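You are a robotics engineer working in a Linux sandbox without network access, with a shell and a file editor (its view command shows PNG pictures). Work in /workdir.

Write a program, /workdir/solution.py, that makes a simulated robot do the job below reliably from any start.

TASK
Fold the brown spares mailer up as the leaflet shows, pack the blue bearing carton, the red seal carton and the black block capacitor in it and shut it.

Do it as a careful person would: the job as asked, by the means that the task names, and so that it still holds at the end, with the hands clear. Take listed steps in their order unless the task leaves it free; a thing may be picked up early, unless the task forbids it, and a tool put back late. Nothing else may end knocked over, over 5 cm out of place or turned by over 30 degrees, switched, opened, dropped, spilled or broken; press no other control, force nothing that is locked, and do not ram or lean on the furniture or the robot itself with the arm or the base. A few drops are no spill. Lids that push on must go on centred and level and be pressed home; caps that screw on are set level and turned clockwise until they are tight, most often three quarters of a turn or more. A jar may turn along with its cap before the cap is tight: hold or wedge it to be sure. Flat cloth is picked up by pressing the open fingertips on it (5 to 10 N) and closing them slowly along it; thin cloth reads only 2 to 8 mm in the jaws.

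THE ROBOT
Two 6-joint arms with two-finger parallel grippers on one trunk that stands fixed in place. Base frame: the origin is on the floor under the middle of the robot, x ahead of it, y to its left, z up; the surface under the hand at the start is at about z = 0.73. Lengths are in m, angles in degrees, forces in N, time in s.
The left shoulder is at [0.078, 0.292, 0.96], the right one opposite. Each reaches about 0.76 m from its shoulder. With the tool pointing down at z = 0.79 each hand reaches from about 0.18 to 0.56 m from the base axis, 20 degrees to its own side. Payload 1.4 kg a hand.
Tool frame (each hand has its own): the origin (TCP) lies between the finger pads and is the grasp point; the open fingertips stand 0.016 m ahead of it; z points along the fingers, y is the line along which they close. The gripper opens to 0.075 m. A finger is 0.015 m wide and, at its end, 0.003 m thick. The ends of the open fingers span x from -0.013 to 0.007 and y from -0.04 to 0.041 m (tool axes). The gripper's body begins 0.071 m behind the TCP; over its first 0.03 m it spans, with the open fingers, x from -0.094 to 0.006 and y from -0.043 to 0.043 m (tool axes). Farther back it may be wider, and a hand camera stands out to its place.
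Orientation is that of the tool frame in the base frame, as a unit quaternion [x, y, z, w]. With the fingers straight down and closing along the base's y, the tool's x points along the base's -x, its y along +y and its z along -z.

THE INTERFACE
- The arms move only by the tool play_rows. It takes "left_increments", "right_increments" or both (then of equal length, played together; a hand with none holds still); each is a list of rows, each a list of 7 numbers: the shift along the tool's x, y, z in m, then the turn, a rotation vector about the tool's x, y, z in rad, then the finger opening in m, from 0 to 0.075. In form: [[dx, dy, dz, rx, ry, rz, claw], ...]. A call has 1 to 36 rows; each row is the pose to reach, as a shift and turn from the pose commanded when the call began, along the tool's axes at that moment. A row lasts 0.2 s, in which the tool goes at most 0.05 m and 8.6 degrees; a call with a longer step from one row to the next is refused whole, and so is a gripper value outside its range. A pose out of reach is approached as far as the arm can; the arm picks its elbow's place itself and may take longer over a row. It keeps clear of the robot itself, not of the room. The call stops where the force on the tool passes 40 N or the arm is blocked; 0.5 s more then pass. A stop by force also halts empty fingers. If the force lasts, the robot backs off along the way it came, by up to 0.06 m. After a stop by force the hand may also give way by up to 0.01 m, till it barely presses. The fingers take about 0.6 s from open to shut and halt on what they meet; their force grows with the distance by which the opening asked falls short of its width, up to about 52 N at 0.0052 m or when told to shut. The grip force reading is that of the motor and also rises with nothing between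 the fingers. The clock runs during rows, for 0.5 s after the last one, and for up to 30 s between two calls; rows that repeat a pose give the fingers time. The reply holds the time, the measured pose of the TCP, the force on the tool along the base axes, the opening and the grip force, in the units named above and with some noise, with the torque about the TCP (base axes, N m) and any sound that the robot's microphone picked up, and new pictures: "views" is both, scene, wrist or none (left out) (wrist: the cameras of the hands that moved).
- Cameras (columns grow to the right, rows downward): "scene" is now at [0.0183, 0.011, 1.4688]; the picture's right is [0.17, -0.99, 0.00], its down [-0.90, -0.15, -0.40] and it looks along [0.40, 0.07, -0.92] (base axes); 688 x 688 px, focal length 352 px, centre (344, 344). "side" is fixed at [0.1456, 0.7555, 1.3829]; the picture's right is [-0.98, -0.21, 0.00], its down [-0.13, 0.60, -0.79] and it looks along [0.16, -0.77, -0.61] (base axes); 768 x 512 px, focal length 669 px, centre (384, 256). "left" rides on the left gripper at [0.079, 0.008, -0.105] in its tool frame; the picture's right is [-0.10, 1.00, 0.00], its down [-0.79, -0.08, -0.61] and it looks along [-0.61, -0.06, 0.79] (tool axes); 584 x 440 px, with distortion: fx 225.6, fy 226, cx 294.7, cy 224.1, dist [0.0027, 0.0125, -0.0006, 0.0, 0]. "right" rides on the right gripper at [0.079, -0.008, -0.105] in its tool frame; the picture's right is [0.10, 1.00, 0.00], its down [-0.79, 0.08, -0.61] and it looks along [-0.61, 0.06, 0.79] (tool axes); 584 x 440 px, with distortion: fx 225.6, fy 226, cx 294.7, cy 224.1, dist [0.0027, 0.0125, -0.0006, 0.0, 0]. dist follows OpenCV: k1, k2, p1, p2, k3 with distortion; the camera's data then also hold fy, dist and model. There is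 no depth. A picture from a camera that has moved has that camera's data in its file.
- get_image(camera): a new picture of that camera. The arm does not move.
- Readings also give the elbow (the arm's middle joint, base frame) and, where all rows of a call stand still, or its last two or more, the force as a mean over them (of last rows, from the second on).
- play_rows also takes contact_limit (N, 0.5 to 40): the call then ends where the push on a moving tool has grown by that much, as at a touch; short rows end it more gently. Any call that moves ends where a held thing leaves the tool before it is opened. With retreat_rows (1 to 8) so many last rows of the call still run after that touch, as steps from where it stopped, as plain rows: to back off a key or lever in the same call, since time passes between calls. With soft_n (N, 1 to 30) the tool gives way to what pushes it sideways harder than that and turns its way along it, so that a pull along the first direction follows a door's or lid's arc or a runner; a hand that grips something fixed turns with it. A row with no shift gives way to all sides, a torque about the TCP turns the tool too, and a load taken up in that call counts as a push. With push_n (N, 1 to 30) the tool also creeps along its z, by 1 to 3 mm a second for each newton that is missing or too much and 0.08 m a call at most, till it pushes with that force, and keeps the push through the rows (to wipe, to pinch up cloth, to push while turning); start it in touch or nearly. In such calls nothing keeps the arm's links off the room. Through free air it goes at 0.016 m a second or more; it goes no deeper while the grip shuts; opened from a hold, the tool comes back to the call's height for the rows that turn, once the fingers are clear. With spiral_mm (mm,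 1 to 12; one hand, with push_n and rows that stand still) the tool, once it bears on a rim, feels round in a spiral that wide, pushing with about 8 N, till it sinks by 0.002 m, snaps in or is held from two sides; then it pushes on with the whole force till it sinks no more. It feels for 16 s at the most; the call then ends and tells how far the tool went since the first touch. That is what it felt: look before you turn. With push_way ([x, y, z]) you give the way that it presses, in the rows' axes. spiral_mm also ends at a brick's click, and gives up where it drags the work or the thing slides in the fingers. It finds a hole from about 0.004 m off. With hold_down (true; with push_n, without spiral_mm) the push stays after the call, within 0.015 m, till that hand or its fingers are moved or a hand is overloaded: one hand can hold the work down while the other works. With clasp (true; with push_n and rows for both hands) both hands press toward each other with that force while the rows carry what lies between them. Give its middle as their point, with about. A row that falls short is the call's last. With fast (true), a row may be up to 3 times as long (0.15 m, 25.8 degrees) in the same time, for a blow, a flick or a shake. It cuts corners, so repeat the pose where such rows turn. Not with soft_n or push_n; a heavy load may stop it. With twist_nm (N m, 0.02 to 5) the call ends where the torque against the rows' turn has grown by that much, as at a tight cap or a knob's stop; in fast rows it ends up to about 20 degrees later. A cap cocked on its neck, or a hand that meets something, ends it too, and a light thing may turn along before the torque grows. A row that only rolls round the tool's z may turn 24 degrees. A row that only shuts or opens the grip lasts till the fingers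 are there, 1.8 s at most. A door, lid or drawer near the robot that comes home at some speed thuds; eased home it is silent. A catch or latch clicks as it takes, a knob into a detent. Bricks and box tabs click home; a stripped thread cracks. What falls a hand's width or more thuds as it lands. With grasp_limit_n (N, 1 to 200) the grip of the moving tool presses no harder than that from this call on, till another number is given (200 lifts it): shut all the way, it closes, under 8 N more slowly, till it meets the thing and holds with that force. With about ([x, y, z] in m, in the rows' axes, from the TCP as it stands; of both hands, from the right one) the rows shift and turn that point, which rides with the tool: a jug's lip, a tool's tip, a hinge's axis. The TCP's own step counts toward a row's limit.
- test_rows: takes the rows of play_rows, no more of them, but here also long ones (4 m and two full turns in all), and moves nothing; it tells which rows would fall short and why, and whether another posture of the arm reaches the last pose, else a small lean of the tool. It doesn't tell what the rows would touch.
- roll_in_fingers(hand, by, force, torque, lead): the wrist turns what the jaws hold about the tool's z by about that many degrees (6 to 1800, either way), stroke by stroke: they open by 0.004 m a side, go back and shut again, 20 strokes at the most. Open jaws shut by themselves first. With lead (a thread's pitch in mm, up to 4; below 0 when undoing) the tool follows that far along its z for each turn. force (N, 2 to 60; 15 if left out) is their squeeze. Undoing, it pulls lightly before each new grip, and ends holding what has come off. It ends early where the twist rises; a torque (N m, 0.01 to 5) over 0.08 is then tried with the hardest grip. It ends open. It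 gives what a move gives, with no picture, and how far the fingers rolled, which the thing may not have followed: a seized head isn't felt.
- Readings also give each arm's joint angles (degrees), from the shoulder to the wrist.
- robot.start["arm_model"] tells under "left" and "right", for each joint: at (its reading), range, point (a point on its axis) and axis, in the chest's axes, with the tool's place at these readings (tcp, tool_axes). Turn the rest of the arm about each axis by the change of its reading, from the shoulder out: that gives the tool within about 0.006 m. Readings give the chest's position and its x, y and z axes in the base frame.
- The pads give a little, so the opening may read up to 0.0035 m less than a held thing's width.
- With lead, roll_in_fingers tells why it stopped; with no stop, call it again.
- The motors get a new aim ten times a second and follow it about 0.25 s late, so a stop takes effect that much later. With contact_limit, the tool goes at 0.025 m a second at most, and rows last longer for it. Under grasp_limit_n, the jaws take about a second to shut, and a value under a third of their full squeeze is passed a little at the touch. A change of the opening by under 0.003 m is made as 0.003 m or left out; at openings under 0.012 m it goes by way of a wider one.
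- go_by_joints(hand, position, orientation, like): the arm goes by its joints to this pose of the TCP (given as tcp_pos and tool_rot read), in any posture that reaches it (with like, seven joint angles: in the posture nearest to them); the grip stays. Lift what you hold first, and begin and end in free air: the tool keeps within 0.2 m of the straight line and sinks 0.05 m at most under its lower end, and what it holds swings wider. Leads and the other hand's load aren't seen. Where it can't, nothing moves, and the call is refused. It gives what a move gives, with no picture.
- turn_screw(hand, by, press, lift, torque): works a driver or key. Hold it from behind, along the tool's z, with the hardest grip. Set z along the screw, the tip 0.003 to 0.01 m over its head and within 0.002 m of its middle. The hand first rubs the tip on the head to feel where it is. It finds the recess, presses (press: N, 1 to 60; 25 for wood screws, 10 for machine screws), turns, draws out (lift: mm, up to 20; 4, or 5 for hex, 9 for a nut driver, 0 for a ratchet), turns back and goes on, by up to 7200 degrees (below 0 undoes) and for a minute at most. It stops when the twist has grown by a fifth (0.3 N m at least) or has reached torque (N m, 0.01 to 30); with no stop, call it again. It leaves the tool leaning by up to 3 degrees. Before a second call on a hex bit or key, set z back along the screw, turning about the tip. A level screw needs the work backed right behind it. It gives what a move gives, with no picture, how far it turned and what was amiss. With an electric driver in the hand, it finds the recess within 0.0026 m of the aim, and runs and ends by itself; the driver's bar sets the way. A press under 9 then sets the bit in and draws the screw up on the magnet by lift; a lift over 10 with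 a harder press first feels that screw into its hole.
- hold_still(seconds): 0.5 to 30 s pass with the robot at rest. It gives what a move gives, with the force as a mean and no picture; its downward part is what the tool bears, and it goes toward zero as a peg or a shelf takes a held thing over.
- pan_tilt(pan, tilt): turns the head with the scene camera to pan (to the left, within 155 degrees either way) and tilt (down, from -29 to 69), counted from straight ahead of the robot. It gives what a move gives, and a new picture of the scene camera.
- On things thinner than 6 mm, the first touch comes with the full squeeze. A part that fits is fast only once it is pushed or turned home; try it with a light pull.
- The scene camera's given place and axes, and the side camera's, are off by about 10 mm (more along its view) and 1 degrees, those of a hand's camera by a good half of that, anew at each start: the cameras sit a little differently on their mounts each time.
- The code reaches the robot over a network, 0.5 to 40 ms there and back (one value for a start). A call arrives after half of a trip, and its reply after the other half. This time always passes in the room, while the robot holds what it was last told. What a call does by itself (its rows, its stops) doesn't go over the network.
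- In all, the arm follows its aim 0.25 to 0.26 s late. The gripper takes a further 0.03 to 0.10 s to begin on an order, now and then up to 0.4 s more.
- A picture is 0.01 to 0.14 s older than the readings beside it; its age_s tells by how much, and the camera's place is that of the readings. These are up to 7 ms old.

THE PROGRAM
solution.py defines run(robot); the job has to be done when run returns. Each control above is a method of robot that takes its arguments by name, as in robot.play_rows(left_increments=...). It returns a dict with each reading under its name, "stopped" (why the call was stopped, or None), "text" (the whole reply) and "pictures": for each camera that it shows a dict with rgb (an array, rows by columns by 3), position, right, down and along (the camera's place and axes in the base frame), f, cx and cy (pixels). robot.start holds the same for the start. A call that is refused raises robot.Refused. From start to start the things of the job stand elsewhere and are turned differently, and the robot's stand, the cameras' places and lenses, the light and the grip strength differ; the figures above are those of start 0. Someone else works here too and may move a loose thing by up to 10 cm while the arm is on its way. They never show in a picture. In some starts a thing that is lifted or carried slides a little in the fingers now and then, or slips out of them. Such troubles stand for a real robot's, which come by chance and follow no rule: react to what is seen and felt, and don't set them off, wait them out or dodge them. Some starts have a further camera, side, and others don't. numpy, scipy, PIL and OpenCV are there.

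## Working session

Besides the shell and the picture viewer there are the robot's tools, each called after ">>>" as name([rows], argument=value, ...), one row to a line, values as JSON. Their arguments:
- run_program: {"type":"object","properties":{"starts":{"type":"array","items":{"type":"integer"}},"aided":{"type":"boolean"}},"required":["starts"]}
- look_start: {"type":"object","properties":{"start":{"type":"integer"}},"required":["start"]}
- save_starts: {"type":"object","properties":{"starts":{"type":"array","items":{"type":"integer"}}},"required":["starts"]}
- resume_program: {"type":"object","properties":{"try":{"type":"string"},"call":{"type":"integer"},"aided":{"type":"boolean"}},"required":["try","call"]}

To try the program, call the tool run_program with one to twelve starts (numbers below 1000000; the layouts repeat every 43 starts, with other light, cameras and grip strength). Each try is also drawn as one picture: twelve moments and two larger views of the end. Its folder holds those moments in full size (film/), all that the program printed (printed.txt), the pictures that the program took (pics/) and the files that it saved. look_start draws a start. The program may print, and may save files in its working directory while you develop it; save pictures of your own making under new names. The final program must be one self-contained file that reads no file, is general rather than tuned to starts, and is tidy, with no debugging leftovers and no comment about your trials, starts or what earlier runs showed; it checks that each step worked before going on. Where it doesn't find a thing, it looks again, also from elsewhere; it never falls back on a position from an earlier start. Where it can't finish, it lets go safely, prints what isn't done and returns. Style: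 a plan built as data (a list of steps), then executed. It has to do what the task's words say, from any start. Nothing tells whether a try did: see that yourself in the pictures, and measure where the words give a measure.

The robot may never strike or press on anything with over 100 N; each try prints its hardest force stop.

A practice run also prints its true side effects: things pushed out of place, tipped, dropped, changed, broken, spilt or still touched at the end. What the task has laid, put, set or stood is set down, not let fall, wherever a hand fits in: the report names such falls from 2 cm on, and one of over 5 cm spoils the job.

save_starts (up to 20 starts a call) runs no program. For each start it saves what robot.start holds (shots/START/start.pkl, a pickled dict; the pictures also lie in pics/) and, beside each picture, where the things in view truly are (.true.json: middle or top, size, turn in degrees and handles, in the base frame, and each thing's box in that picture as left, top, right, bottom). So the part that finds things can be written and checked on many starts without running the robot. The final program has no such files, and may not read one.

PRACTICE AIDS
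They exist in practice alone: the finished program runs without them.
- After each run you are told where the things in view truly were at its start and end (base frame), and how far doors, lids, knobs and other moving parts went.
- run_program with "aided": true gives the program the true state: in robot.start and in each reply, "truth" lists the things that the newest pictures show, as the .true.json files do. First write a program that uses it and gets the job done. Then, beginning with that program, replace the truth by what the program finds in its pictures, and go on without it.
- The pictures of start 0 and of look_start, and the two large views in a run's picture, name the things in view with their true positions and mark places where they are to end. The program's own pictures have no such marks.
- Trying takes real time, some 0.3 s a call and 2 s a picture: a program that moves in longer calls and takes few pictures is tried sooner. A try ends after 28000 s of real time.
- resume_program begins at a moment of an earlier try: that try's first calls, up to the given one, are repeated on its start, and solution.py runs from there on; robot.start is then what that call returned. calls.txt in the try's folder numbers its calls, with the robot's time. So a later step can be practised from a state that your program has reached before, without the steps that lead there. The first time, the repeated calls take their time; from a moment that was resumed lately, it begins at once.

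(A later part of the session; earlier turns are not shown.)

```bash
cd /workdir; cat src/h_plan.py; cat src/f_job.py
```

```text
# ---------------------------------------------------------------- the plan

PLAN = [
    ("find the blank", Job.find_blank),
    ("learn the hands' and cameras' errors", Job.calibrate),
    ("find the parts", Job.survey),
    *((f"move the {part.name} aside", Job.move_aside, part) for part in PARTS),
    ("square the blank", Job.square_blank),
    ("raise the front wall", Job.raise_front),
    ("hold the front wall", Job.take_front, LEFT),
    ("raise the back wall", Job.crease_back),
    ("fold the right back ear", Job.fold_back_ear, RIGHT),
    ("fold the right front ear", Job.fold_front_ear, RIGHT),
    ("change hands", Job.take_front, RIGHT),
    ("fold the left back ear", Job.fold_back_ear, LEFT),
    ("fold the left front ear", Job.fold_front_ear, LEFT),
    ("join the left ears", Job.join_ears, LEFT),
    ("roll the right side wall", Job.roll_side, RIGHT),
    ("roll the left side wall", Job.roll_side, LEFT),
    ("let the box go", Job.let_wall, LEFT),
    *((f"pack the {part.name}", Job.pack, part) for part in PARTS),
    ("hold the lid", Job.clamp_lid, LEFT),
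    ("fold the tuck flap", Job.fold_tuck, RIGHT),
    ("fold the right wing", Job.fold_wing, RIGHT),
    ("let the lid go", Job.unclamp_lid, LEFT),
    ("fold the left wing", Job.fold_wing, LEFT),
    ("crease the lid", Job.crease_lid),
    ("shut the lid", Job.shut, LEFT),
]
TRIES = {step[0]: 9 if step[1] in (Job.move_aside, Job.pack) else 4 for step in PLAN}
BACK_TO = {"fold the tuck flap": "hold the lid", "crease the lid": "hold the lid"}
TROUBLES = (Failed, ValueError, IndexError, QhullError, cv2.error)


def succeeds(job, name, action, *arguments):
    try:
        action(job, *arguments)
    except TROUBLES as failure:
        print(f"{name}: {failure}")
        return False
    return True


def execute(job, number=0):
    """Goes through the plan, trying again where a step fails.  Returns the names of the steps not done."""
    names, failures = [step[0] for step in PLAN], Counter()
    while number < len(PLAN):
        name = names[number]
        job.attempt = failures[name]
        if succeeds(job, *PLAN[number]):
            number += 1
            continue
        failures[name] += 1
        if failures[name] == TRIES[name]:
            succeeds(job, "let go", Job.let_go)
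            break
        succeeds(job, "back off", Job.let_go if name in BACK_TO else Job.recover)
        number = names.index(BACK_TO.get(name, name))
    return names[number:]


def run(robot):
    undone = execute(Job(robot))
    print("Not done: " + "; ".join(undone) if undone else "The mailer is folded, packed and shut.")
# ---------------------------------------------------------------- the job

WORK, SWING = on_bench(385, 0, -90), on_bench(310, 0, -90)
MIDDLE = np.array([0, 55.0, 0])
DOWN = axes(-UP, np.array([-1.0, 0, 0]))
OPEN, SLACK, HARD, GENTLE = 75, 24, 200, 9
PACK_TILT, GRIP_TILTS = 30, (30, 15, 0, 38, 45, -15, -30, 52, -40)
SIDE_WALL = {"front ear": 90, "back ear": 90, "outer": 90, "top": 82, "inner": 98}
OPEN_BOX = {"front": 90, "back": 90, **{(name, side): angle for name, angle in SIDE_WALL.items() for side in SIDES}}
LOOKOUTS = (((270, 330, 970), 0.55), ((250, 130, 975), 0.5), ((420, 250, 945), 0.38))
TOUCHES = [(side * x, y) for side in SIDES for x, y in ((193, 0), (125, 0), (55, 0), (60, -83), (60, 83), (55, 170), (45, 240))]
CALIBRATION_POSES = (((150, -40, 150), 0, (0, 0, 0)), ((170, 0, 130), 0, (0, 0, 90)), ((100, -50, 100), 0, (30, 0, 90)),
                     ((130, 40, 110), 0, (52, 25, 0)), ((200, 0, 80), 0, (52, 0, 0)), ((130, 14, 100), 38, (0, 0, 0)),
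                     ((70, 50, 130), 0, (70, 0, 90)), ((110, -70, 100), 0, (32, 0, 60)))


def ready(side):
    return placed((270, -270 * side, 930), DOWN)


def aside(side):
    return placed((270, -330 * side, 970), DOWN)


def raised(T, height):
    return shift(z=height) @ T


def walls(frame, angles):
    return [(PANELS[name].solid, frame @ T, 22) for name, T in unfold(angles).items()
            if apply(T, PANELS[name].solid.corners)[:, 2].max() > 10]


def apart(A, B):
    """The distance and the angle between two poses."""
    return norm((A - B)[:3, 3]), norm(turn_of(inv(A) @ B))


class Bench:
    """What is where on the bench, and how to get the blank and the parts into place."""

    def __init__(self, robot):
        self.arms = Arms(robot)
        self.frame, self.angles = WORK, dict.fromkeys(PANELS, 0.0)
        self.places, self.holds = {}, {}
        self.attempt = 0
        self.plan = whole_bench(5)
        self.top = self.clear = np.zeros(self.plan.shape, bool)

    def at(self, side, point, R, force=None, offset=TIP):
        """A tool pose given in the mailer's frame, pushing with a force."""
        T = self.frame @ placed(point, R, offset)
        return T if force is None else loaded(side, T, self.frame[:3, :3] @ force, offset)

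    def go(self, side, *waypoints, **options):
        return self.arms.move({side: waypoints}, **options)

    def settle(self, side, T, opening):
        """Goes to a pose in free air and makes up for what the joints' friction leaves."""
        self.go(side, (T, opening), dwell=1)
        for _ in range(2):
            miss = (T - self.arms.tool(side))[:3, 3]
            if 1.5 < norm(miss) < 12:
                self.go(side, shift(*miss) @ self.arms.aim(side), dwell=1)

    def both(self, path, **options):
        return self.arms.move({side: path(side) for side in SIDES}, **options)

    def close(self, side, limit=HARD):
        """Shuts the fingers till they rest, and returns their opening."""
        for _ in range(5):
            self.go(side, 0, grasp_limit_n=limit, may_stop=True)
            if self.arms.squeeze(side) > 0.5 * min(limit, 30) or self.arms.opening(side) < 1:
                break
        return self.arms.opening(side)

    def press(self, side, force):
        """Bears down with a force, going by what is felt."""
        for _ in range(3):
            missing = force - self.arms.force(side)[2]
            if abs(missing) > 2.5:
                self.go(side, loaded(side, self.arms.aim(side), -missing * UP), dwell=1, may_stop=True)

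    def views(self, cameras=(SCENE, *SIDES)):
        return [self.arms.view(camera) for camera in cameras]

    def free(self, side, T, opening, things=()):
        """Whether an arm can take a pose without touching the robot's beam or the things."""
        if spare(side, T) < 5:
            return False
        points = np.vstack([apply(P, solid.points) for solid, P in arm_solids(side, T, opening)])
        return BEAM.gap(np.eye(4), points) > 15 and all(solid.gap(P, points) > gap for solid, P, gap in things)

    def free_way(self, side, poses, opening, things):
        """Whether an arm is free all the way from pose to pose."""
        steps = (between(A, B, share) for A, B in zip(poses, poses[1:])
                 for share in np.linspace(0, 1, 2 + int(max(np.divide(apart(A, B), (25, 10)))))[1:-1])
        return all(self.free(side, T, opening, things) for T in chain(poses, steps))

    def withdraw(self, side):
        """A hand lets go and backs away."""
        T = self.arms.tool(side)
        self.holds.pop(side, None)
        self.go(side, (T, self.arms.opening(side)), may_stop=True)
        if self.arms.squeeze(side) > 3 or self.arms.opening(side) < 15:
            self.go(side, min(self.arms.opening(side) + 38, OPEN), grasp_limit_n=HARD, may_stop=True)
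        if T[2, 3] < BENCH + 170:
            self.go(side, raised(T @ shift(z=-80), 30), speed=100, may_stop=True)
        self.go(side, ready(side), may_stop=True)

    def recover(self):
        for side in SIDES:
            if side not in self.holds:
                self.withdraw(side)

    def let_go(self):
        for side in SIDES:
            self.withdraw(side)

    # ---- looking round

    def find_blank(self):
        self.both(lambda side: [(aside(side), OPEN)], grasp_limit_n=HARD)
        for pan, tilt in ((0, 58), (-20, 55), (20, 55), (0, 45)):
            self.arms.call("pan_tilt", pan=pan, tilt=tilt)
            self.arms.hues.clear()
            frame = find_blank(self.arms.view(SCENE))
            if frame is not None:
                self.frame = frame
                return
        raise Failed("the blank is not to be seen")

    def calibrate(self):
        """Looks at the blank from many postures, to learn where hands and cameras really are."""
        calibration = self.arms.calibration
        views = self.views()
        for (x, y, z), tilt, lean in CALIBRATION_POSES:
            self.both(lambda side: [WORK @ placed((side * x, y, z), rx(tilt) @ leaning(side, *lean))], dwell=2)
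            views += self.views(SIDES)
        self.both(lambda side: [aside(side)], dwell=2)
        views += self.views([SCENE])
        before, after = find_blank(views[0]), find_blank(views[-1])
        expect(before is not None and after is not None, "the blank is not to be seen")
        expect(max(apart(before, after)) < 3, "the blank was moved")
        calibration.frames.append(after)
        earlier = list(calibration.sightings)
        for search in (40, 0):
            calibration.sightings = list(earlier)
            for view in views:
                view.pose = calibration.camera(view.camera, view.given, view.reading)
                seen_from, fit = sight_blank(view, calibration.frames[-1], search * (view.camera != SCENE))
                if fit.share > 0.45 and fit.support > 25:
                    calibration.add(view, seen_from, fit.covariance)
            misses = calibration.solve()[len(earlier):]
        self.frame = calibration.frames[-1]
        for camera in CAMERAS:
            self.arms.hues[camera] = measure_hues([view for view in views if view.camera == camera], self.frame)
        expect((misses < 2.5).sum() >= 14, "the pictures of the blank do not agree")

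    def find_parts(self, parts):
        """Finds parts anywhere on the bench, from other postures if need be.  Returns the views."""
        found, taken = dict.fromkeys(parts, (0, None)), []
        for (x, y, z), enough in LOOKOUTS:
            self.both(lambda side: [placed((x, -y * side, z), DOWN)], dwell=2)
            views = self.views()
            taken += views
            found.update({part: max(best, part.search(views), key=lambda pair: pair[0])
                          for part, best in found.items() if best[0] < enough})
            missing = [part for part, (score, _) in found.items() if score < enough]
            if not missing:
                self.places.update({part: place for part, (_, place) in found.items()})
                return taken
        raise Failed(f"the {missing[0].name} is not to be seen")

    def survey(self):
        """Finds the parts and maps the bench top."""
        plan, views = self.plan, self.find_parts(PARTS)
        bare = np.any([(view.benchness(colours) > 0.75) & shown for view in views
                       for colours, shown in [view.plan(plan.grid)]], axis=0)
        bare = cv2.medianBlur(bare.astype(np.uint8), 3)
        _, labels, stats, _ = cv2.connectedComponentsWithStats(cv2.morphologyEx(bare, cv2.MORPH_OPEN, np.ones((3, 3))))
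        points = plan.grid[(labels > 0) & (stats[labels, cv2.CC_STAT_AREA] * plan.step ** 2 > 2e4)][:, :2]
        expect(len(points), "the bench is not to be seen")
        ours = plan.mask(footprint(self.frame) + [part.footprint(T) for part, T in self.places.items()], 15)
        self.top = plan.mask([points[ConvexHull(points).vertices]])
        self.clear = self.top & (ours | (bare > 0))

    def span(self):
        """From where to where the bench is clear straight ahead of the robot."""
        ahead, xs = np.abs(self.plan.y[0]) < 140, self.plan.x[:, 0]
        edge = xs[(self.top[:, ahead].mean(1) > 0.5).argmax()]
        return edge, xs[((self.clear[:, ahead].mean(1) < 0.65) & (xs > edge + 300) | (xs == xs[-1])).argmax()]

    # ---- the parts

    def obstacles(self, but=None):
        """The bodies that stand on the bench, each with its pose and the gap to keep from it."""
        return [(part.solid, T, 7) for part, T in self.places.items() if part is not but] + walls(self.frame, self.angles)

    def grips(self, part, place, any_way=False):
        """The ways in which the part's hand can take it, as a pose in the part's frame and a width, the easiest
        first.  To be packed, it must be taken squarely across its first size with the hand at the packing tilt."""
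        side, things = part.side, self.obstacles(part) + ([] if any_way else walls(WORK, OPEN_BOX))
        for askew, tilt in product((0, 12, -12), GRIP_TILTS) if any_way else [(0, PACK_TILT)]:
            grips = [(placed((0, 0, 2.5 + 6.5 * abs(sind(tilt))), rz(yaw + askew) @ rx(tilt) @ leaning(side)),
                      part.size[yaw // 90 % 2])
                     for yaw in range(0, 360, 90 if any_way else part.period)]
            for grip, width in sorted(grips, key=lambda pair: apart(ready(side), place @ pair[0])[1]):
                if self.free_way(side, [place @ grip, raised(place @ grip, 70), ready(side)], width + SLACK, things):
                    yield grip, width

    def handy(self, part, place):
        return next(self.grips(part, place), None) is not None

    def reach_for(self, part, any_way=False):
        """Brings the hand over a part, looking for it from just above or, where glare hides it, from afar.
        Returns the grip and its width, or None if the hand cannot take the part as it lies."""
        side, confirmed = part.side, False
        for _ in range(4):
            place = self.places[part]
            grip, width = next(self.grips(part, place, any_way), (None, 0))
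            if grip is None:
                return None
            self.go(side, (raised(place @ grip, 70), width + SLACK), dwell=2)
            seen = part.sight(*self.views([side]), place)
            if seen is None and confirmed:
                return grip, width
            if seen is None:
                self.go(side, ready(side))
                self.find_parts([part])
                confirmed = apart(place, self.places[part])[0] < 10
                continue
            turned = wrap(yaw_of(seen) - yaw_of(place), part.period)
            self.places[part] = on_bench(*seen[:2, 3], yaw_of(place) + turned)
            if apart(place, seen)[0] < 15 and abs(turned) < 12:
                return grip, width
        raise Failed(f"the {part.name} is not where it was seen")

    def take(self, part, hold, leeway=0):
        """Picks up the part that the hand has reached for.  Returns the grip."""
        expect(hold, f"the {part.name} lies where the hand cannot take it")
        side, (grip, width) = part.side, hold
        T = self.places[part] @ grip
        self.settle(side, raised(T, 32), width + SLACK)
        down = self.go(side, raised(self.arms.aim(side), -32), speed=25, contact_limit=6, may_stop=True)
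        opening = self.close(side, GENTLE) if down or self.arms.tool(side)[2, 3] < T[2, 3] + 4 else 0
        if not any(-4 < opening - size < 4 + leeway for size in (width, part.size[2])):
            self.go(side, width + SLACK)
            self.go(side, raised(T, 70))
            raise Failed(f"the hand missed the {part.name}")
        return grip

    def carry(self, part, *waypoints, **options):
        opening = self.arms.opening(part.side)
        done = self.go(part.side, *waypoints, may_stop=True, laden=True, **options)
        expect((done or "contact_limit" in options) and self.arms.opening(part.side) > opening - 7, f"the {part.name} slipped out")
        return done

    def room(self, part):
        """Where on the bench a part is out of the way of all that happens to the blank."""
        plan, frames = self.plan, self.drag_path() + [on_bench(x, 0, -90) for x in (310, 350, 385)]
        swept = [shape for frame in frames for shape in footprint(frame)] + [np.array(oblong(345, 445, -320, 320))]
        return ~plan.mask(swept, 50) & (-part.side * plan.y > 205) & (np.hypot(plan.x - 60, plan.y + 300 * part.side) < 560)

    def ways_aside(self, part, grip):
        """Places where a part is in nobody's way and handy for packing, the best first, each with the way there."""
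        side, plan, start = part.side, self.plan, self.places[part]
        others = plan.mask([other.footprint(T) for other, T in self.places.items() if other is not part])
        crowding = np.maximum(60 - plan.distance(~self.clear), 0) * 2 + np.maximum(80 - plan.distance(others), 0) * 2
        cost = (np.hypot(plan.x - start[0, 3], plan.y - start[1, 3]) * 0.1 + crowding + 2 * plan.distance(self.room(part))
                + np.maximum(np.abs(np.hypot(plan.x - 60, plan.y + 300 * side) - 410) - 110, 0))

        def takeable(place):
            """The other parts that can be taken while this one lies at a place: squarely, if their turn has been."""
            self.places[part] = place
            parts = {other for other, T in self.places.items() if other is not part
                     and next(self.grips(other, T, any_way=PARTS.index(other) > PARTS.index(part)), None)}
            self.places[part] = start
            return parts

        before = takeable(shift(x=-1000))
        for i, turned in product(np.argsort(cost, axis=None)[:900:6], (0, 45, -45, 90, -90)):
            x, y = plan.x.flat[i], plan.y.flat[i]
            place = on_bench(x, y, atan2d(y + 300 * side, x - 60) - atan2d(*-grip[1::-1, 0]) + turned)
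            way = [raised(between(start, place, share) @ grip, 35) for share in np.linspace(0, 1, 5)]
            if (self.free(side, place @ grip, OPEN, self.obstacles(part)) and self.handy(part, place)
                    and self.free_way(side, way[1:] + [raised(place @ grip, 70), ready(side)], OPEN, walls(self.frame, self.angles))
                    and takeable(place) >= before):
                yield place, way

    def move_aside(self, part):
        """Puts a part where it is in nobody's way and handy for packing, unless it lies so already."""
        side = part.side
        out_of_the_way = self.plan.read(self.plan.distance(self.room(part)), self.places[part][:3, 3]) < 12
        if out_of_the_way and self.handy(part, self.places[part]):
            return
        grip = self.take(part, self.reach_for(part, any_way=True), leeway=3)
        place, way = next(self.ways_aside(part, grip), (self.places[part], []))
        self.carry(part, *way, raised(place @ grip, 10), speed=120)
        self.places[part] = place
        self.go(side, place @ grip, speed=25, contact_limit=4, may_stop=True)
        self.go(side, self.arms.opening(side) + SLACK)
        self.go(side, raised(place @ grip, 70), ready(side))
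        expect(way, f"there is no room for the {part.name}")

    # ---- squaring the blank

    def goal(self):
        return on_bench(np.clip(self.span()[0] + 75, 365, 410), 0, -90)

    def drag_path(self):
        """Poses of the blank on its way to where it is folded, short of what stands behind it."""
        start, goal = (T @ shift(*MIDDLE) for T in (self.frame, self.goal()))
        distance, angle = apart(start, goal)
        path = [between(start, goal, share) @ shift(*-MIDDLE)
                for share in np.linspace(0, 1, 2 + int(max(distance / 25, angle / 9)))]
        limit = max(self.span()[1] - 15, *(np.vstack(footprint(T))[:, 0].max() for T in (path[0], path[-1])))
        return [shift(x=min(0, limit - np.vstack(footprint(T))[:, 0].max())) @ T for T in path]

    def drag_ways(self, side, path):
        """For each place where a hand may press on the blank, its poses for as far as it can follow the path."""
        things, inland = self.obstacles(), self.plan.distance(~self.top)
        for point in TOUCHES:
            way = (placed(p, WORK[:3, :3] @ rx(np.interp(p[0], (350, 620), (0, 35))) @ leaning(side, 20))
                   for p in (apply(T, (*point, CARD)) for T in path))
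            yield list(takewhile(lambda T: self.plan.read(inland, apply(T, TIP)) > 10 and self.free(side, T, 0, things), way))

    def best_drag(self, path):
        """The ways of both hands that get the blank farthest along its path."""
        def abreast(poses):
            return poses[0][1, 3] - poses[1][1, 3] > 130

        pairs = (list(takewhile(abreast, zip(*ways))) for ways in product(*(self.drag_ways(side, path) for side in SIDES)))
        best = max(pairs, key=lambda pair: len(pair) and len(pair) - abs(apart(*pair[0])[0] - 270) / 150)
        expect(len(best) > 1, "the hands cannot drag the blank")
        return dict(zip(SIDES, zip(*best)))

    def drag(self, ways):
        """Both hands press on the blank and take it along, correcting their lag and their push at each waypoint."""
        def onward(side, a, b):
            A, B = ways[side][a], ways[side][b]
            catch_up = shift(*np.clip(0.7 * (A - self.arms.tool(side))[:2, 3], -12, 12))
            return [loaded(side, catch_up @ B @ inv(A) @ self.arms.aim(side), 0.8 * (self.arms.force(side)[2] - 8) * UP)]

        self.both(lambda side: [(raised(ways[side][0], 60), 0), raised(ways[side][0], 10)])
        self.both(lambda side: [ways[side][0]], speed=30)
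        stops = [0, 0, *range(len(ways[LEFT])), -1, -1]
        for a, b in zip(stops, stops[1:]):
            if not self.both(lambda side: onward(side, a, b), speed=80, may_stop=True):
                break
        self.both(lambda side: [self.arms.tool(side), raised(self.arms.tool(side), 60)], speed=80)

    def find_flat(self):
        """Finds the flat blank anew."""
        views = self.views()
        frame = find_blank(views[0])
        expect(frame is not None, "the blank is not to be seen")
        fit = EdgeFit(views, lambda v: (frame @ nudge((v[0], v[1], 0, 0, 0, v[2])), self.angles), (10, 10, 3), (8, 5, 4, 4))
        self.frame = fit.frame

    def square_blank(self):
        """Drags the blank with the fingertips to the middle of the bench, its lid away from the robot."""
        for slack in (1, 1, 1, 1, 1.25, 1.5, 1.75, 2):
            self.both(lambda side: [aside(side)], dwell=1)
            self.find_flat()
            distance, angle = apart(self.frame, self.goal())
            if distance < 12 * slack and angle < 4 * slack:
                return
            self.drag(self.best_drag(self.drag_path()))
        raise Failed("the blank does not stay where it is dragged")
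```

```bash
cd /workdir; cat tools/off.py; cat dev/hook.py; ls runs | tail -40; ls runs/131_274 | head -80
```

```text
import glob,sys,json,time
_src='\n\n'.join(open(f).read() for f in sorted(glob.glob('/workdir/src/*.py')))+open('/workdir/dev/hook.py').read()
exec(compile(_src,'src','exec'))
def overlay(v,fit=None,S=2,crop=None,k=0):
    im=cv2.resize(((v.rgb/255.)**.7*255).astype('uint8'),None,fx=S,fy=S,interpolation=cv2.INTER_CUBIC)
    if fit:
        o=fit.outlines[k]; w=fit.weights[sum(len(x.owner) for x in fit.outlines[:k]):]
        for p,k,c in zip(o.pixels,w,o.on_card): cv2.circle(im,tuple(int(x) for x in np.round(((p+.5)*S-.5)*8)),8,((0,255,255) if c else (0,255,0)) if k>.3 else (255,0,0),-1,shift=3)
    if crop: im=im[int(crop[1]*S):int(crop[3]*S),int(crop[0]*S):int(crop[2]*S)]
    return im
def save(ims,cols,fn='/tmp/a.png'):
    ims=list(ims); h=max(i.shape[0] for i in ims); w=max(i.shape[1] for i in ims); ims=[np.pad(i,((0,h-i.shape[0]),(0,w-i.shape[1]),(0,0))) for i in ims]; ims+=[ims[0]*0]*(-len(ims)%cols)
    cv2.imwrite(fn,np.vstack([np.hstack(ims[k:k+cols]) for k in range(0,len(ims),cols)])[...,::-1])
def job_of(run,step='end'): return undump(f'/workdir/runs/{run}/state_{step if step=="end" else "%02d"%step}.pkl')[0]
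def looks(run): return [(int(f[-7:-4]),undump(f)) for f in sorted(glob.glob(f'/workdir/runs/{run}/look_*.pkl'))]
def gaps(job,side,T,opening,angles,skip=(),lim=6):
    """near panels: signed gap of panel points to the arm's solids"""
    out={}
    for n,P in unfold(angles).items():
        if n in skip: continue
        p=PANELS[n]; xs=np.mgrid[p.outline[:,0].min():p.outline[:,0].max()+1:3,p.outline[:,1].min():p.outline[:,1].max()+1:3].reshape(2,-1).T
        xs=np.c_[xs,np.zeros(len(xs))]; xs=xs[(xs@p.solid.planes[:,:3].T+p.solid.planes[:,3]).max(1)<=0.01]; xs=np.vstack([xs,p.rim[:,0]])
        pts=apply(job.frame@P,xs); g=[s.gap(Q,pts)-1.5 for s,Q in arm_solids(side,T,opening)]
        if min(g)<lim: out[short(n)]=(round(min(g)),int(np.argmin(g)))
    return out
def logof(run): return pickle.load(open(f'/workdir/runs/{run}/log.pkl','rb'))
def dense(n,step=4):
    p=PANELS[n]; xs=np.mgrid[p.outline[:,0].min():p.outline[:,0].max()+1:step,p.outline[:,1].min():p.outline[:,1].max()+1:step].reshape(2,-1).T
    xs=np.c_[xs,np.zeros(len(xs))]; xs=xs[(xs@p.solid.planes[:,:3].T+p.solid.planes[:,3]).max(1)<=0.01]; return np.vstack([xs,p.rim[:,0]])
DENSE={n:dense(n,8) for n in PANELS}
def cloud(angles,names,frame=WORK): return np.vstack([apply(frame@P,DENSE[n]) for n,P in unfold(angles,names).items()])
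def clear(side,T,opening,pts,skip=()): return min(s.gap(Q,pts) for i,(s,Q) in enumerate(arm_solids(side,T,opening)[:12]) if i not in skip)-1.5
def floor_gap(side,T,opening,skip=(0,3)): return min(apply(Q,s.corners)[:,2].min() for i,(s,Q) in enumerate(arm_solids(side,T,opening)[:12]) if i not in skip)-BENCH
def show(run,a,b,step):
    j=job_of(run,step); F=j.frame
    for n,nm,kw,r in logof(run):
        if nm=='play_rows' and a<=n<=b:
            j.arms.reply=r; o=f'{n} '
            for g in SIDES:
                if HAND[g]+'_increments' in kw: o+=f"{HAND[g][0]}{np.round(apply(inv(F),apply(j.arms.tool(g),TIP))).astype(int).tolist()} o{j.arms.opening(g):.1f} g{j.arms.squeeze(g):.0f} F{np.round(F[:3,:3].T@j.arms.force(g)).astype(int).tolist()} "
            print(o.replace(', ',','))
def wshow(run,a,b,step):
    j=job_of(run,step)
    for n,nm,kw,r in logof(run):
        if nm=='play_rows' and a<=n<=b:
            j.arms.reply=r; o=f'{n} '
            for g in SIDES:
                if HAND[g]+'_increments' in kw: o+=f"{HAND[g][0]}{np.round(apply(j.arms.tool(g),TIP)-(0,0,BENCH)).astype(int).tolist()} o{j.arms.opening(g):.1f} g{j.arms.squeeze(g):.0f} F{np.round(j.arms.force(g)).astype(int).tolist()} "
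            print(o.replace(', ',','))
def view_of(run,pic,step='end',opening=62):
    j=job_of(run,step); d=json.load(open(f'/workdir/runs/{run}/pics/{pic}.json')); d['rgb']=cv2.imread(f'/workdir/runs/{run}/pics/{pic}.png')[...,::-1]
    v=View(d); side=LEFT if 'left' in pic else RIGHT; o=[w for w in looks(run)[0][1]['views'] if w.camera==side][0]
    v.camera=side; v.reading=v.given@inv(inv(o.reading)@o.given); c=j.arms.calibration; v.pose=c.camera(side,v.given,v.reading)
    v.blockers=[(BEAM,np.eye(4))]+arm_solids(side,c.true_tool(side,v.reading),opening,False); v.bench,v.card=j.arms.hues[side]; return v


# ======================================================== dev hook
import pickle, sys, time, io, traceback
np.set_printoptions(precision=1, suppress=True, linewidth=200, legacy="1.25")
_G = globals()
def _known():
    K = {id(v): ('g', k) for k, v in _G.items() if isinstance(v, (type, Part)) and getattr(v, '__module__', None) == Part.__module__}
    for i, s in enumerate(_SOLIDS): K[id(s)] = ('s', i)
    return K
_SOLIDS = [BEAM, LIMB, *PALM, *CAMERA_MOUNT, *WRIST, *FINGER[-1], *FINGER[1]]
def dump(obj, fn, robot=None):
    K = _known(); K[id(robot)] = ('r', 0) if robot is not None else None
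    class P(pickle.Pickler):
        def persistent_id(s, o): return K.get(id(o))
    with open(fn, 'wb') as f: P(f).dump(obj)
def undump(fn, robot=None):
    class U(pickle.Unpickler):
        def persistent_load(s, p): return _G[p[1]] if p[0] == 'g' else _SOLIDS[p[1]] if p[0] == 's' else robot
    return U(open(fn, 'rb')).load()
_vi = View.__init__
def _vinit(s, pic): _vi(s, pic); s.raw = np.asarray(pic['rgb'], np.uint8)
View.__init__ = _vinit
View.__getstate__ = lambda s: {k: v for k, v in s.__dict__.items() if k != 'rgb'}
def _vset(s, d): s.floor = 0; s.__dict__.update(d); s.rgb = cv2.GaussianBlur(s.raw.astype(np.float32), (0, 0), 0.6)
View.__setstate__ = _vset
def short(n):
    if isinstance(n, tuple): return ''.join(w[0] for w in n[0].split()) + 'LR'[n[1] > 0]
    return n
def tname(n):
    if isinstance(n, tuple): return HAND[n[1]] + ' ' + {'wing': 'lid wing', 'outer': 'outer wall', 'top': 'wall top', 'inner': 'inner wall'}.get(n[0], n[0])
    return {'front': 'front wall', 'back': 'back wall', 'tuck': 'tuck flap'}.get(n, n)
class Spy:
    def __init__(s, robot): s.r = robot; s.n = 0; s.truth = {}; s.fresh = {}; s.Refused = robot.Refused; s.start = robot.start; s.note(robot.start); s.log = []
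    def note(s, r):
        if 'truth' in r and r.get('pictures'):
            for t in r['truth']:
                n = t['name'].replace('brown spares mailer', 'm'); s.truth[n] = t; s.fresh[n] = getattr(s, 'moves', 0)
    def __getattr__(s, name):
        if name in ('moves',): return 0
        f = getattr(s.r, name)
        def call(**kw):
            try: r = f(**kw)
            except s.Refused as e: print(f'   [{s.n}] REFUSED', name, str(e)[:150]); raise
            s.n += 1
            if name != 'get_image': s.moves += 1
            s.note(r); s.log.append((s.n, name, kw, {k: v for k, v in r.items() if k not in ('pictures', 'text', 'truth')}))
            for k, v in r.items():
                if 'out of reach' in k: print(f'   [{s.n}] REACH', k[:5], str(v)[:110])
            if r.get('stopped') and 'as much as' not in r['stopped'] and 'left the tool' not in r['stopped']: print(f'   [{s.n}] STOP', r['stopped'][11:72])
            if r.get('heard') and 'click' not in r['heard']: print(f'   [{s.n}] heard', r['heard'])
            return r
        return call
    def now(s): return {n: t for n, t in s.truth.items() if s.fresh[n] == s.moves}
def true_angles(job): T = job.arms.robot.now(); return {n: T['m ' + tname(n)]['now'] for n in PANELS if 'm ' + tname(n) in T}
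def state(job):
    T = job.arms.robot.now(); A = true_angles(job); m = T.get('m')
    out = f'{job.frame[0,3]:.0f},{job.frame[1,3]:.0f},{yaw_of(job.frame):.0f}'
    if m: out += f'/{m["centre"][0]*1e3:.0f},{m["centre"][1]*1e3:.0f},{m["yaw"]:.0f}' + (f',t{m["tilt"]}' if m.get('tilt') else '')
    for n, a in job.angles.items():
        if n in getattr(job, 'creases', ()) or abs(a - A.get(n, a)) > 5: out += f' {short(n)}{a:.0f}' + (f'/{A[n]:.0f}' if n in A else '')
    return out
def peek(job, tag=''):
    job.arms.robot.get_image(camera='scene'); print('    ', tag, state(job))
def _note(job, tag):
    if not NOTES(job.stepno): return
    spy = job.arms.robot; [spy.get_image(camera=c) for c in NOTECAMS]; A = true_angles(job); m = spy.now().get('m', {}); old = getattr(job, '_old', {}); job._old = {**old, **A}
    hands = ' '.join(f'{HAND[g][0]}{job.arms.opening(g):.1f}' + str(np.round(job.frame[:3, :3].T @ job.arms.force(g)).astype(int).tolist()).replace(' ', '') for g in SIDES if norm(job.arms.force(g)) > 3 or 0.5 < job.arms.opening(g) < 70)
    print(f'   [{spy.n}] {tag}:', *(f'{short(n)}{a:.0f}' for n, a in A.items() if abs(a - old.get(n, 0)) > (1 if n in ('back', 'front') else 3)), f't{m["tilt"]}' if m.get('tilt') else '', hands)
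Job.note = _note
NOTES = lambda i: True
_locate = Job.locate
def _spylocate(job, creases=(), *a, **k):
    job.creases = dict(creases); out = _locate(job, creases, *a, **k); job._old = {**getattr(job, '_old', {}), **true_angles(job)}; job.seen = state(job)
    if CHEAT:
        A = true_angles(job); m = job.arms.robot.now().get('m'); job.angles.update(A)
        if m and hasattr(job, 'gauge'):
            T = job.gauge @ on_bench(m['centre'][0] * 1e3, m['centre'][1] * 1e3, m['yaw']); d = apart(T, job.frame)
            if d[0] > 4 or d[1] > 2.5: print('   frame off', np.round(d, 1), '-> truth'); job.frame = T
    return out
Job.locate = _spylocate
_flat = Bench.find_flat
def _spyflat(job):
    _flat(job); m = job.arms.robot.now().get('m')
    if m: job.gauge = job.frame @ inv(on_bench(m['centre'][0] * 1e3, m['centre'][1] * 1e3, m['yaw']))
    if NOTES(job.stepno): print('   flat', state(job))
Bench.find_flat = _spyflat
CHEAT = False
NOTES = lambda i: False
_views = Bench.views
def _spyviews(job, *a, **k):
    V = _views(job, *a, **k); spy = job.arms.robot
    if KEEP and job.stepno >= KEEP[0]: dump(dict(views=V, frame=job.frame, angles=dict(job.angles), truth=spy.now(), step=job.stepname, creases=getattr(job, 'creases', {}), gauge=getattr(job, 'gauge', None), caller=sys._getframe(1).f_code.co_name), f'look_{spy.n:03d}.pkl')
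    return V
Bench.views = _spyviews
RESUME = None; STOP = None; KEEP = (2,); EXTRA = None
class Halt(Exception): pass
def _wrap(i, name, step):
    def action(job, *arguments):
        spy = job.arms.robot; job.stepno, job.stepname = i, name
        rep = job.arms.reply; job.arms.reply = {k: v for k, v in rep.items() if k != 'pictures'}
        if not job.attempt: dump((job, spy.n), f'state_{i:02d}.pkl', spy)
        if i == STOP: raise Halt()
        n0 = spy.n
        try: step(job, *arguments)
        except Exception as e:
            if not isinstance(e, Failed): print(traceback.format_exc()[-400:])
            _spyviews(job); print(f'{i} [{n0}-{spy.n}] FAIL', state(job), end=' :: ')
            if not RETRY(i): print(e); raise Halt()
            raise
        if VERBOSE(i) and spy.n > n0: print(f'{i} [{n0}] {name[:20]}: {job.__dict__.pop("seen", "")}')
    return action
def run(robot):
    spy = Spy(robot); first = 0
    if robot.start['t'] > 0.5:
        import glob
        for fn in sorted(glob.glob('/workdir/runs/*/state_[0-9][0-9].pkl'), reverse=True):
            try: job, n = undump(fn, spy)
            except Exception: continue
            r = job.arms.reply
            if abs(r['t'] - robot.start['t']) < 0.6 and all(norm(np.subtract(r[k], robot.start[k])) < 0.002 for k in ('left_tcp_pos', 'right_tcp_pos')): break
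        else: raise RuntimeError('no state')
        first = [s[0] for s in PLAN].index(job.stepname) if job.stepname in [s[0] for s in PLAN] else int(fn[-6:-4])
        print('resume', fn[14:], first); spy.n = n; job.arms.reply = robot.start
    else: job = Job(spy)
    for k, v in Job(spy).__dict__.items(): job.__dict__.setdefault(k, v)
    PLAN[:] = [(name, _wrap(i, name, step), *a) for i, (name, step, *a) in enumerate(PLAN)]
    try: print('UNDONE', execute(job, first)[:1])
    except Halt: pass
    except Exception: print(traceback.format_exc()[-600:])
    if EXTRA: EXTRA(job)
    _spyviews(job); job.arms.reply = {k: v for k, v in job.arms.reply.items() if k != 'pictures'}
    dump((job, spy.n), 'state_end.pkl', spy); pickle.dump(spy.log, open('log.pkl', 'wb'))
VERBOSE = lambda i: i > 5
RETRY = lambda i: True
NOTECAMS = ('scene',)
_si = Job.sight_inside
def _sit(job, part):
    p = _si(job, part)
    if p is None or abs(p[0, 3] - part.slots[1]) > 8 or abs(p[1, 3]) > 8: print('  ', part.name[:3], None if p is None else p[:2, 3])
    return p
Job.sight_inside = _sit
124_start252
124_start253
124_start254
124_start255
124_start256
124_start257
124_start258
124_start259
124_start260
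124_start261
124_start262
125_start262
125_start263
125_start264
125_start265
125_start266
125_start267
125_start268
125_start269
125_start270
125_start271
125_start272
125_start273
126_start268
127_start263
128_start263
129_start264
130_start271
131_start274
131_start275
131_start276
131_start277
131_start278
131_start279
131_start280
131_start281
131_start282
131_start283
131_start284
131_start285ls: cannot access 'runs/131_274': No such file or directory
```

```bash
cd /workdir; cat src/e_arms.py; sed -n 275,356p src/g_fold.py
```

```text
# ---------------------------------------------------------------- the robot

SCENE = 0
CAMERAS = {SCENE: "scene", **HAND}
SAG = np.array([0, 0.07, 0.04, 0.4, 0, 0])


class Failed(Exception):
    """A step did not come out as it should."""


def expect(condition, complaint):
    if not condition:
        raise Failed(complaint)


def sag(side, q):
    """How far the joints give under the arm's weight beyond what their motors read."""
    T, places, ways = arm_at(side, q)
    centres = np.array([places[1:3].mean(0), places[2:4].mean(0), places[3], places[4], apply(T, (-35, 0, -100))])
    masses = np.array([1.5, 1.2, 0.5, 0.5, 1.0]) * (np.array([1, 2, 2, 3, 5]) >= np.arange(6)[:, None])
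    levers = masses @ centres - masses.sum(1, keepdims=True) * places
    return SAG * -9.8e-3 * np.cross(ways, levers)[:, 2]


class Calibration:
    """Learns from pictures of the flat blank how the joints and the cameras really sit."""

    def __init__(self):
        self.joints = {side: np.zeros(6) for side in SIDES}
        self.mounts = {camera: np.zeros(6) for camera in CAMERAS}
        self.frames, self.sightings = [], []

    def true_tool(self, side, reading):
        q = joints_for(side, reading)[0]
        return arm_at(side, q + self.joints[side] + sag(side, q))[0]

    def tool_to_ask(self, side, T):
        q = joints_for(side, T)[0]
        return T @ inv(arm_at(side, q)[0]) @ arm_at(side, q - self.joints[side] - sag(side, q))[0]

    def camera(self, camera, given, reading):
        if camera != SCENE:
            given = self.true_tool(camera, reading) @ inv(reading) @ given
        return given @ nudge(self.mounts[camera])

    def add(self, view, seen_from, covariance):
        """Notes from where a camera sees the blank, as it lies at the last of the frames."""
        noise = covariance + np.diag([0.4] * 3 + [0.15] * 3) ** 2
        self.sightings.append((view.camera, view.given, view.reading, len(self.frames) - 1,
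                               inv(self.frames[-1]) @ seen_from, inv(np.linalg.cholesky(noise))))

    def solve(self):
        """Fits joints, mounts and frames to all sightings; returns how well these agree."""
        start = [frame.copy() for frame in self.frames]
        spread = np.array([3] * 12 + [12, 12, 12, 1.5, 1.5, 1.5] + [8, 8, 8, 1, 1, 1] * 2 + [100] * 3 * len(start))

        def misses(v):
            self.joints = dict(zip(SIDES, v[:12].reshape(2, 6)))
            self.mounts = dict(zip((SCENE, *SIDES), v[12:30].reshape(3, 6)))
            self.frames = [frame @ nudge((x, y, 0, 0, 0, yaw)) for frame, (x, y, yaw) in zip(start, v[30:].reshape(-1, 3))]
            return np.concatenate([v / spread] + [scale @ nudge_of(inv(self.camera(*taken)) @ self.frames[number] @ seen)
                                                  for *taken, number, seen, scale in self.sightings])

        def weigh(miss, part):
            sizes = (miss[len(spread):].reshape(-1, 6) ** 2).mean(1)
            return np.r_[np.ones(len(spread)), np.repeat(1 / (1 + part * sizes / 4), 6)]

        v = np.r_[[*self.joints.values(), *(self.mounts[c] for c in (SCENE, *SIDES))]].ravel()
        v = np.r_[v, np.zeros(3 * len(start))]
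        for _ in range(3):
            v = gauss_newton(misses, v, weigh)[0]
        return np.sqrt((misses(v)[len(spread):].reshape(-1, 6) ** 2).mean(1))


class Arms:
    """Moves and reads the robot in corrected poses.  A waypoint is a pose, an opening or a pair of both."""

    def __init__(self, robot):
        self.robot, self.reply = robot, robot.start
        self.calibration, self.hues = Calibration(), {}
        self.asked = {side: self.reading(side) for side in SIDES}
        self.claw = {side: min(self.opening(side), 75) for side in SIDES}
        self.clicks = 0

    def call(self, name, **arguments):
        try:
            self.reply = getattr(self.robot, name)(**arguments)
        except self.robot.Refused as refusal:
            raise Failed(f"the robot refused a move ({refusal})")
        self.clicks += "click" in str(self.reply.get("heard", ""))

    def reading(self, side):
        return pose(Rotation.from_quat(self.reply[HAND[side] + "_tool_rot"]).as_matrix(),
                    np.multiply(self.reply[HAND[side] + "_tcp_pos"], 1000))

    def tool(self, side):
        return self.calibration.true_tool(side, self.reading(side))

    def aim(self, side):
        return self.calibration.true_tool(side, self.asked[side])

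    def opening(self, side):
        return self.reply[HAND[side] + "_opening"] * 1000

    def squeeze(self, side):
        return self.reply[HAND[side] + "_finger_force"]

    def force(self, side):
        return np.array(self.reply[HAND[side] + "_force"])

    def completed(self, side, waypoint, T, opening):
        """The pose and the opening to ask for at a waypoint, which keeps what it does not tell."""
        if np.isscalar(waypoint):
            return T, waypoint
        if isinstance(waypoint, tuple):
            waypoint, opening = waypoint
        return self.calibration.tool_to_ask(side, waypoint), opening

    def rows(self, paths, speed, spin):
        """The waypoints of the hands cut into rows that keep in step, and for each row its waypoint's number."""
        last = {side: (self.asked[side], self.claw[side]) for side in paths}
        rows, numbers = {side: [] for side in paths}, []
        for i in range(max(map(len, paths.values()))):
            ends = {side: self.completed(side, path[min(i, len(path) - 1)], *last[side]) for side, path in paths.items()}
            legs = [nudge_of(inv(last[side][0]) @ ends[side][0]) for side in paths]
            count = int(np.ceil(max(max(norm(leg[:3]) / speed, norm(leg[3:]) / spin, 0.1) for leg in legs) / 0.2))
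            for side in paths:
                (A, a), (B, b) = last[side], ends[side]
                rows[side] += [(between(A, B, k / count), a + (b - a) * k / count) for k in range(1, count + 1)]
            last, numbers = ends, numbers + [i] * count
        return rows, numbers

    def anchor(self, side, T):
        """Tells the robot anew which pose a hand is asked to hold; rows count from there."""
        try:
            self.call("go_by_joints", hand=HAND[side], position=(T[:3, 3] / 1000).tolist(),
                      orientation=Rotation.from_matrix(T[:3, :3]).as_quat().tolist(), like=self.reply[HAND[side] + "_joint angles"])
        except Failed:
            T = self.reading(side)
        self.asked[side] = self.reading(side) if self.reply["stopped"] else T

    def short(self, side):
        """What the robot says if the last row played was out of a hand's reach."""
        return "".join(text for key, text in self.reply.items() if key.startswith(HAND[side]) and "out of reach" in key)

    def play(self, rows, **options):
        """Plays rows of poses and openings.  If one is stopped or out of reach, which ends them, returns its number,
        why it was stopped and the hands that fell short."""
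        for first in range(0, len(rows[min(rows)]), 36):
            increments = {}
            for side, steps in rows.items():
                back = inv(self.asked[side])
                increments[HAND[side] + "_increments"] = [
                    [*map(float, nudge_of(back @ T) * np.repeat([1e-3, np.pi / 180], 3)), float(np.clip(claw, 0, 75)) / 1000]
                    for T, claw in steps[first:first + 36]]
            self.call("play_rows", **increments, **options)
            why, short = self.reply["stopped"], [side for side in rows if self.short(side)]
            row = re.search(r"row (\d+)", why or "".join(map(self.short, short)))
            count = min(first + (int(row[1]) if row else 36), len(steps))
            for side, steps in rows.items():
                self.asked[side], self.claw[side] = steps[count - 1]
            for side in sorted(SIDES, key=lambda side: side not in rows) if why else short:
                pushing = not why and norm(self.force(side)) > 6 and spare(side, self.asked[side]) > 3
                self.anchor(side, self.asked[side] if pushing or side not in rows else self.reading(side))
            if why or short:
                return count - 1, why, short
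        return None

    def move(self, paths, speed=150, spin=35, dwell=0, may_stop=False, laden=False, **options):
        """Plays the waypoints of one hand or both, and returns whether they were played to the end.  A waypoint out of
        reach is left out.  Card that snaps away from the fingers stops the robot as a lost load would; only a laden
        hand takes that for one."""
        for _ in range(5):
            rows, numbers = self.rows(paths, speed, spin)
            stop = self.play({side: steps + steps[-1:] * dwell for side, steps in rows.items()}, **options)
            if stop is None:
                return True
            row, why, short = stop
            if why and (laden or "left the tool" not in why):
                break
            number = numbers[min(row, len(numbers) - 1)]
            paths = {side: path[min(number, len(path) - 1) + (side in short):] for side, path in paths.items()}
            paths = {side: path for side, path in paths.items() if path}
            if not paths:
                return True
        expect(may_stop, why or "the hand cannot reach that far")
        return False

    def view(self, camera):
        view = View(self.robot.get_image(camera=CAMERAS[camera])["pictures"][CAMERAS[camera]])
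        view.camera, view.reading = camera, None if camera == SCENE else self.reading(camera)
        view.pose = self.calibration.camera(camera, view.given, view.reading)
        view.blockers = [(BEAM, np.eye(4))] + [body for side in SIDES for body in
                                               arm_solids(side, self.tool(side), self.opening(side), side != camera)]
        if camera not in self.hues:
            self.hues[camera] = guess_hues(view)
        view.bench, view.card = self.hues[camera]
        return view
        self.pinch(side, CARD, "ears")
        self.close(side, 11)
        self.go(side, *(arc(angle, 9) for angle in (76, 84, 88)), speed=15, dwell=2, may_stop=True)
        for _ in range(5):
            high = apply(self.arms.tool(side), TIP)[2] - BENCH - 8.5
            if high > 0.7:
                self.go(side, raised(self.arms.aim(side), -min(high, 3)), speed=15, dwell=2, may_stop=True)
        self.pinch(side, CARD, "ears")
        self.go(side, raised(self.arms.tool(side), 2), speed=15, dwell=1, may_stop=True)
        self.angles.update({"back": 88, ear: 90, ("front ear", side): 90})
        self.locate({"back": 8}, [{"back": angle} for angle in (55, 70)])
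        upright = self.angles["back"] > 84
        self.angles["back"] = self.angles["back"] if upright else 68
        expect(upright, "the back wall did not come upright")
        self.holds[side] = "ears"
        self.leave_front(-side)

    # ---- the side walls

    def flap(self, side, x, z, lean, opening=0, tilt=0):
        """The hand with its inner finger against the side flap."""
        R = rx(tilt) @ leaning(side, lean)
        return self.at(side, (side * x, -4, z), R, offset=(0, side * (opening / 2 + 1.5) * (opening > 0), 16)), opening

    def jaws(self, side, z, opening, press=0):
        """The hand astride a side wall."""
        return self.at(side, (side * 90, -4, z), rx(25) @ leaning(side), -press * UP), opening

    def clear_wing(self, side):
        """Bends the lid's wing back a little, out of the way of the side flap."""
        name, R = ("wing", side), leaning(side, 50, 45)
        _, y, z = spot(name, self.angles, (side * 128, 172, 0))
        if y < HALF_DEPTH + 4 or self.attempt:
            depth = HALF_DEPTH + 38 + 4 * self.attempt
            outside = self.at(side, (side * 198, 0, z + 25), R)
            self.go(side, (outside, 0), self.at(side, (side * 124, y - 22, z), R))
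            self.go(side, self.at(side, (side * 114, depth, z), R, (0, 2, 0)), dwell=2, speed=80)
            self.go(side, self.at(side, (side * 160, depth - 15, z + 5), R), outside)
            self.angles[name] = -6
            self.locate({name: 6, "lid": 4})

    def lift_flap(self, side):
        """Tips the blank to get a finger under the side flap, and lifts the flap against the ears."""
        held = self.arms.tool(-side)
        tipped = raised(self.frame @ about(ry(-side * 12), (-side * HALF_WIDTH, 0, 0)) @ inv(self.frame) @ held, 12)
        self.arms.move({-side: [held, tipped], side: [self.flap(side, 280, 120, 52), self.flap(side, 260, 14, 52)]})
        self.go(side, self.flap(side, 197, 14, 52))
        self.arms.move({-side: [loaded(-side, held, -8 * UP)], side: [self.flap(side, 192, 24, 52)]}, speed=60)
        moved = apply(self.arms.tool(-side), TIP) - apply(held, TIP)
        expect(moved[2] < 3.5 and self.arms.opening(-side) > 0.8, "the box slipped in the fingers")
        self.frame, self.angles["outer", side] = shift(*moved[:2]) @ self.frame, 45
        rows = ((180, 58, 52), (155, 88, 48, 20, 7), (122, 104, 35, 50, 17), (90, 106, 22, OPEN, 25))
        way = [self.flap(side, *row) for row in rows]
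        for part in (way[:2], way[2:3], way[3:]):
            self.go(side, *part, speed=60, dwell=1, may_stop=True)
            if norm(self.arms.force(side)) > 11:
                self.go(side, *way[1::-1], speed=80)
                raise Failed("the side flap caught on something")

    def roll_side(self, side):
        """Stands a side flap up, rolls it over the ears and presses its tab home."""
        def mark(angle):
            return (*self.flap(side, HALF_WIDTH + 2 - 42 * sind(angle), WALL_TOP + 2 + 42 * cosd(angle), 22 - angle / 5, OPEN, 25),
                    -3 * np.array([side * cosd(angle), 0, sind(angle)]))

        clicks = self.arms.clicks
        if self.attempt:
            self.hold_anew(-side)
        self.clear_wing(side)
        self.lift_flap(side)
        self.stroke(side, [mark(angle) for angle in (22, 48, 72, 96)],
                    [self.jaws(side, *row) for row in ((49, 68), (38, 58), (25, 52), (11, 48))])
        self.angles.update({("top", side): 50, ("inner", side): 50})
        if self.close(side) > 4 * CARD:
            self.go(side, OPEN, dwell=2)
        self.pinch(side, 3 * CARD, "side wall")
        for opening in (10.2, 9.7, 10.7, 10.0, 9.4, 10.4):
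            if self.arms.clicks == clicks:
                self.seat_tab(side, opening)
        expect(self.arms.clicks > clicks, "the tab did not click")
        self.angles.update({(name, side): angle for name, angle in SIDE_WALL.items()})
        self.holds[side] = "wall"
```

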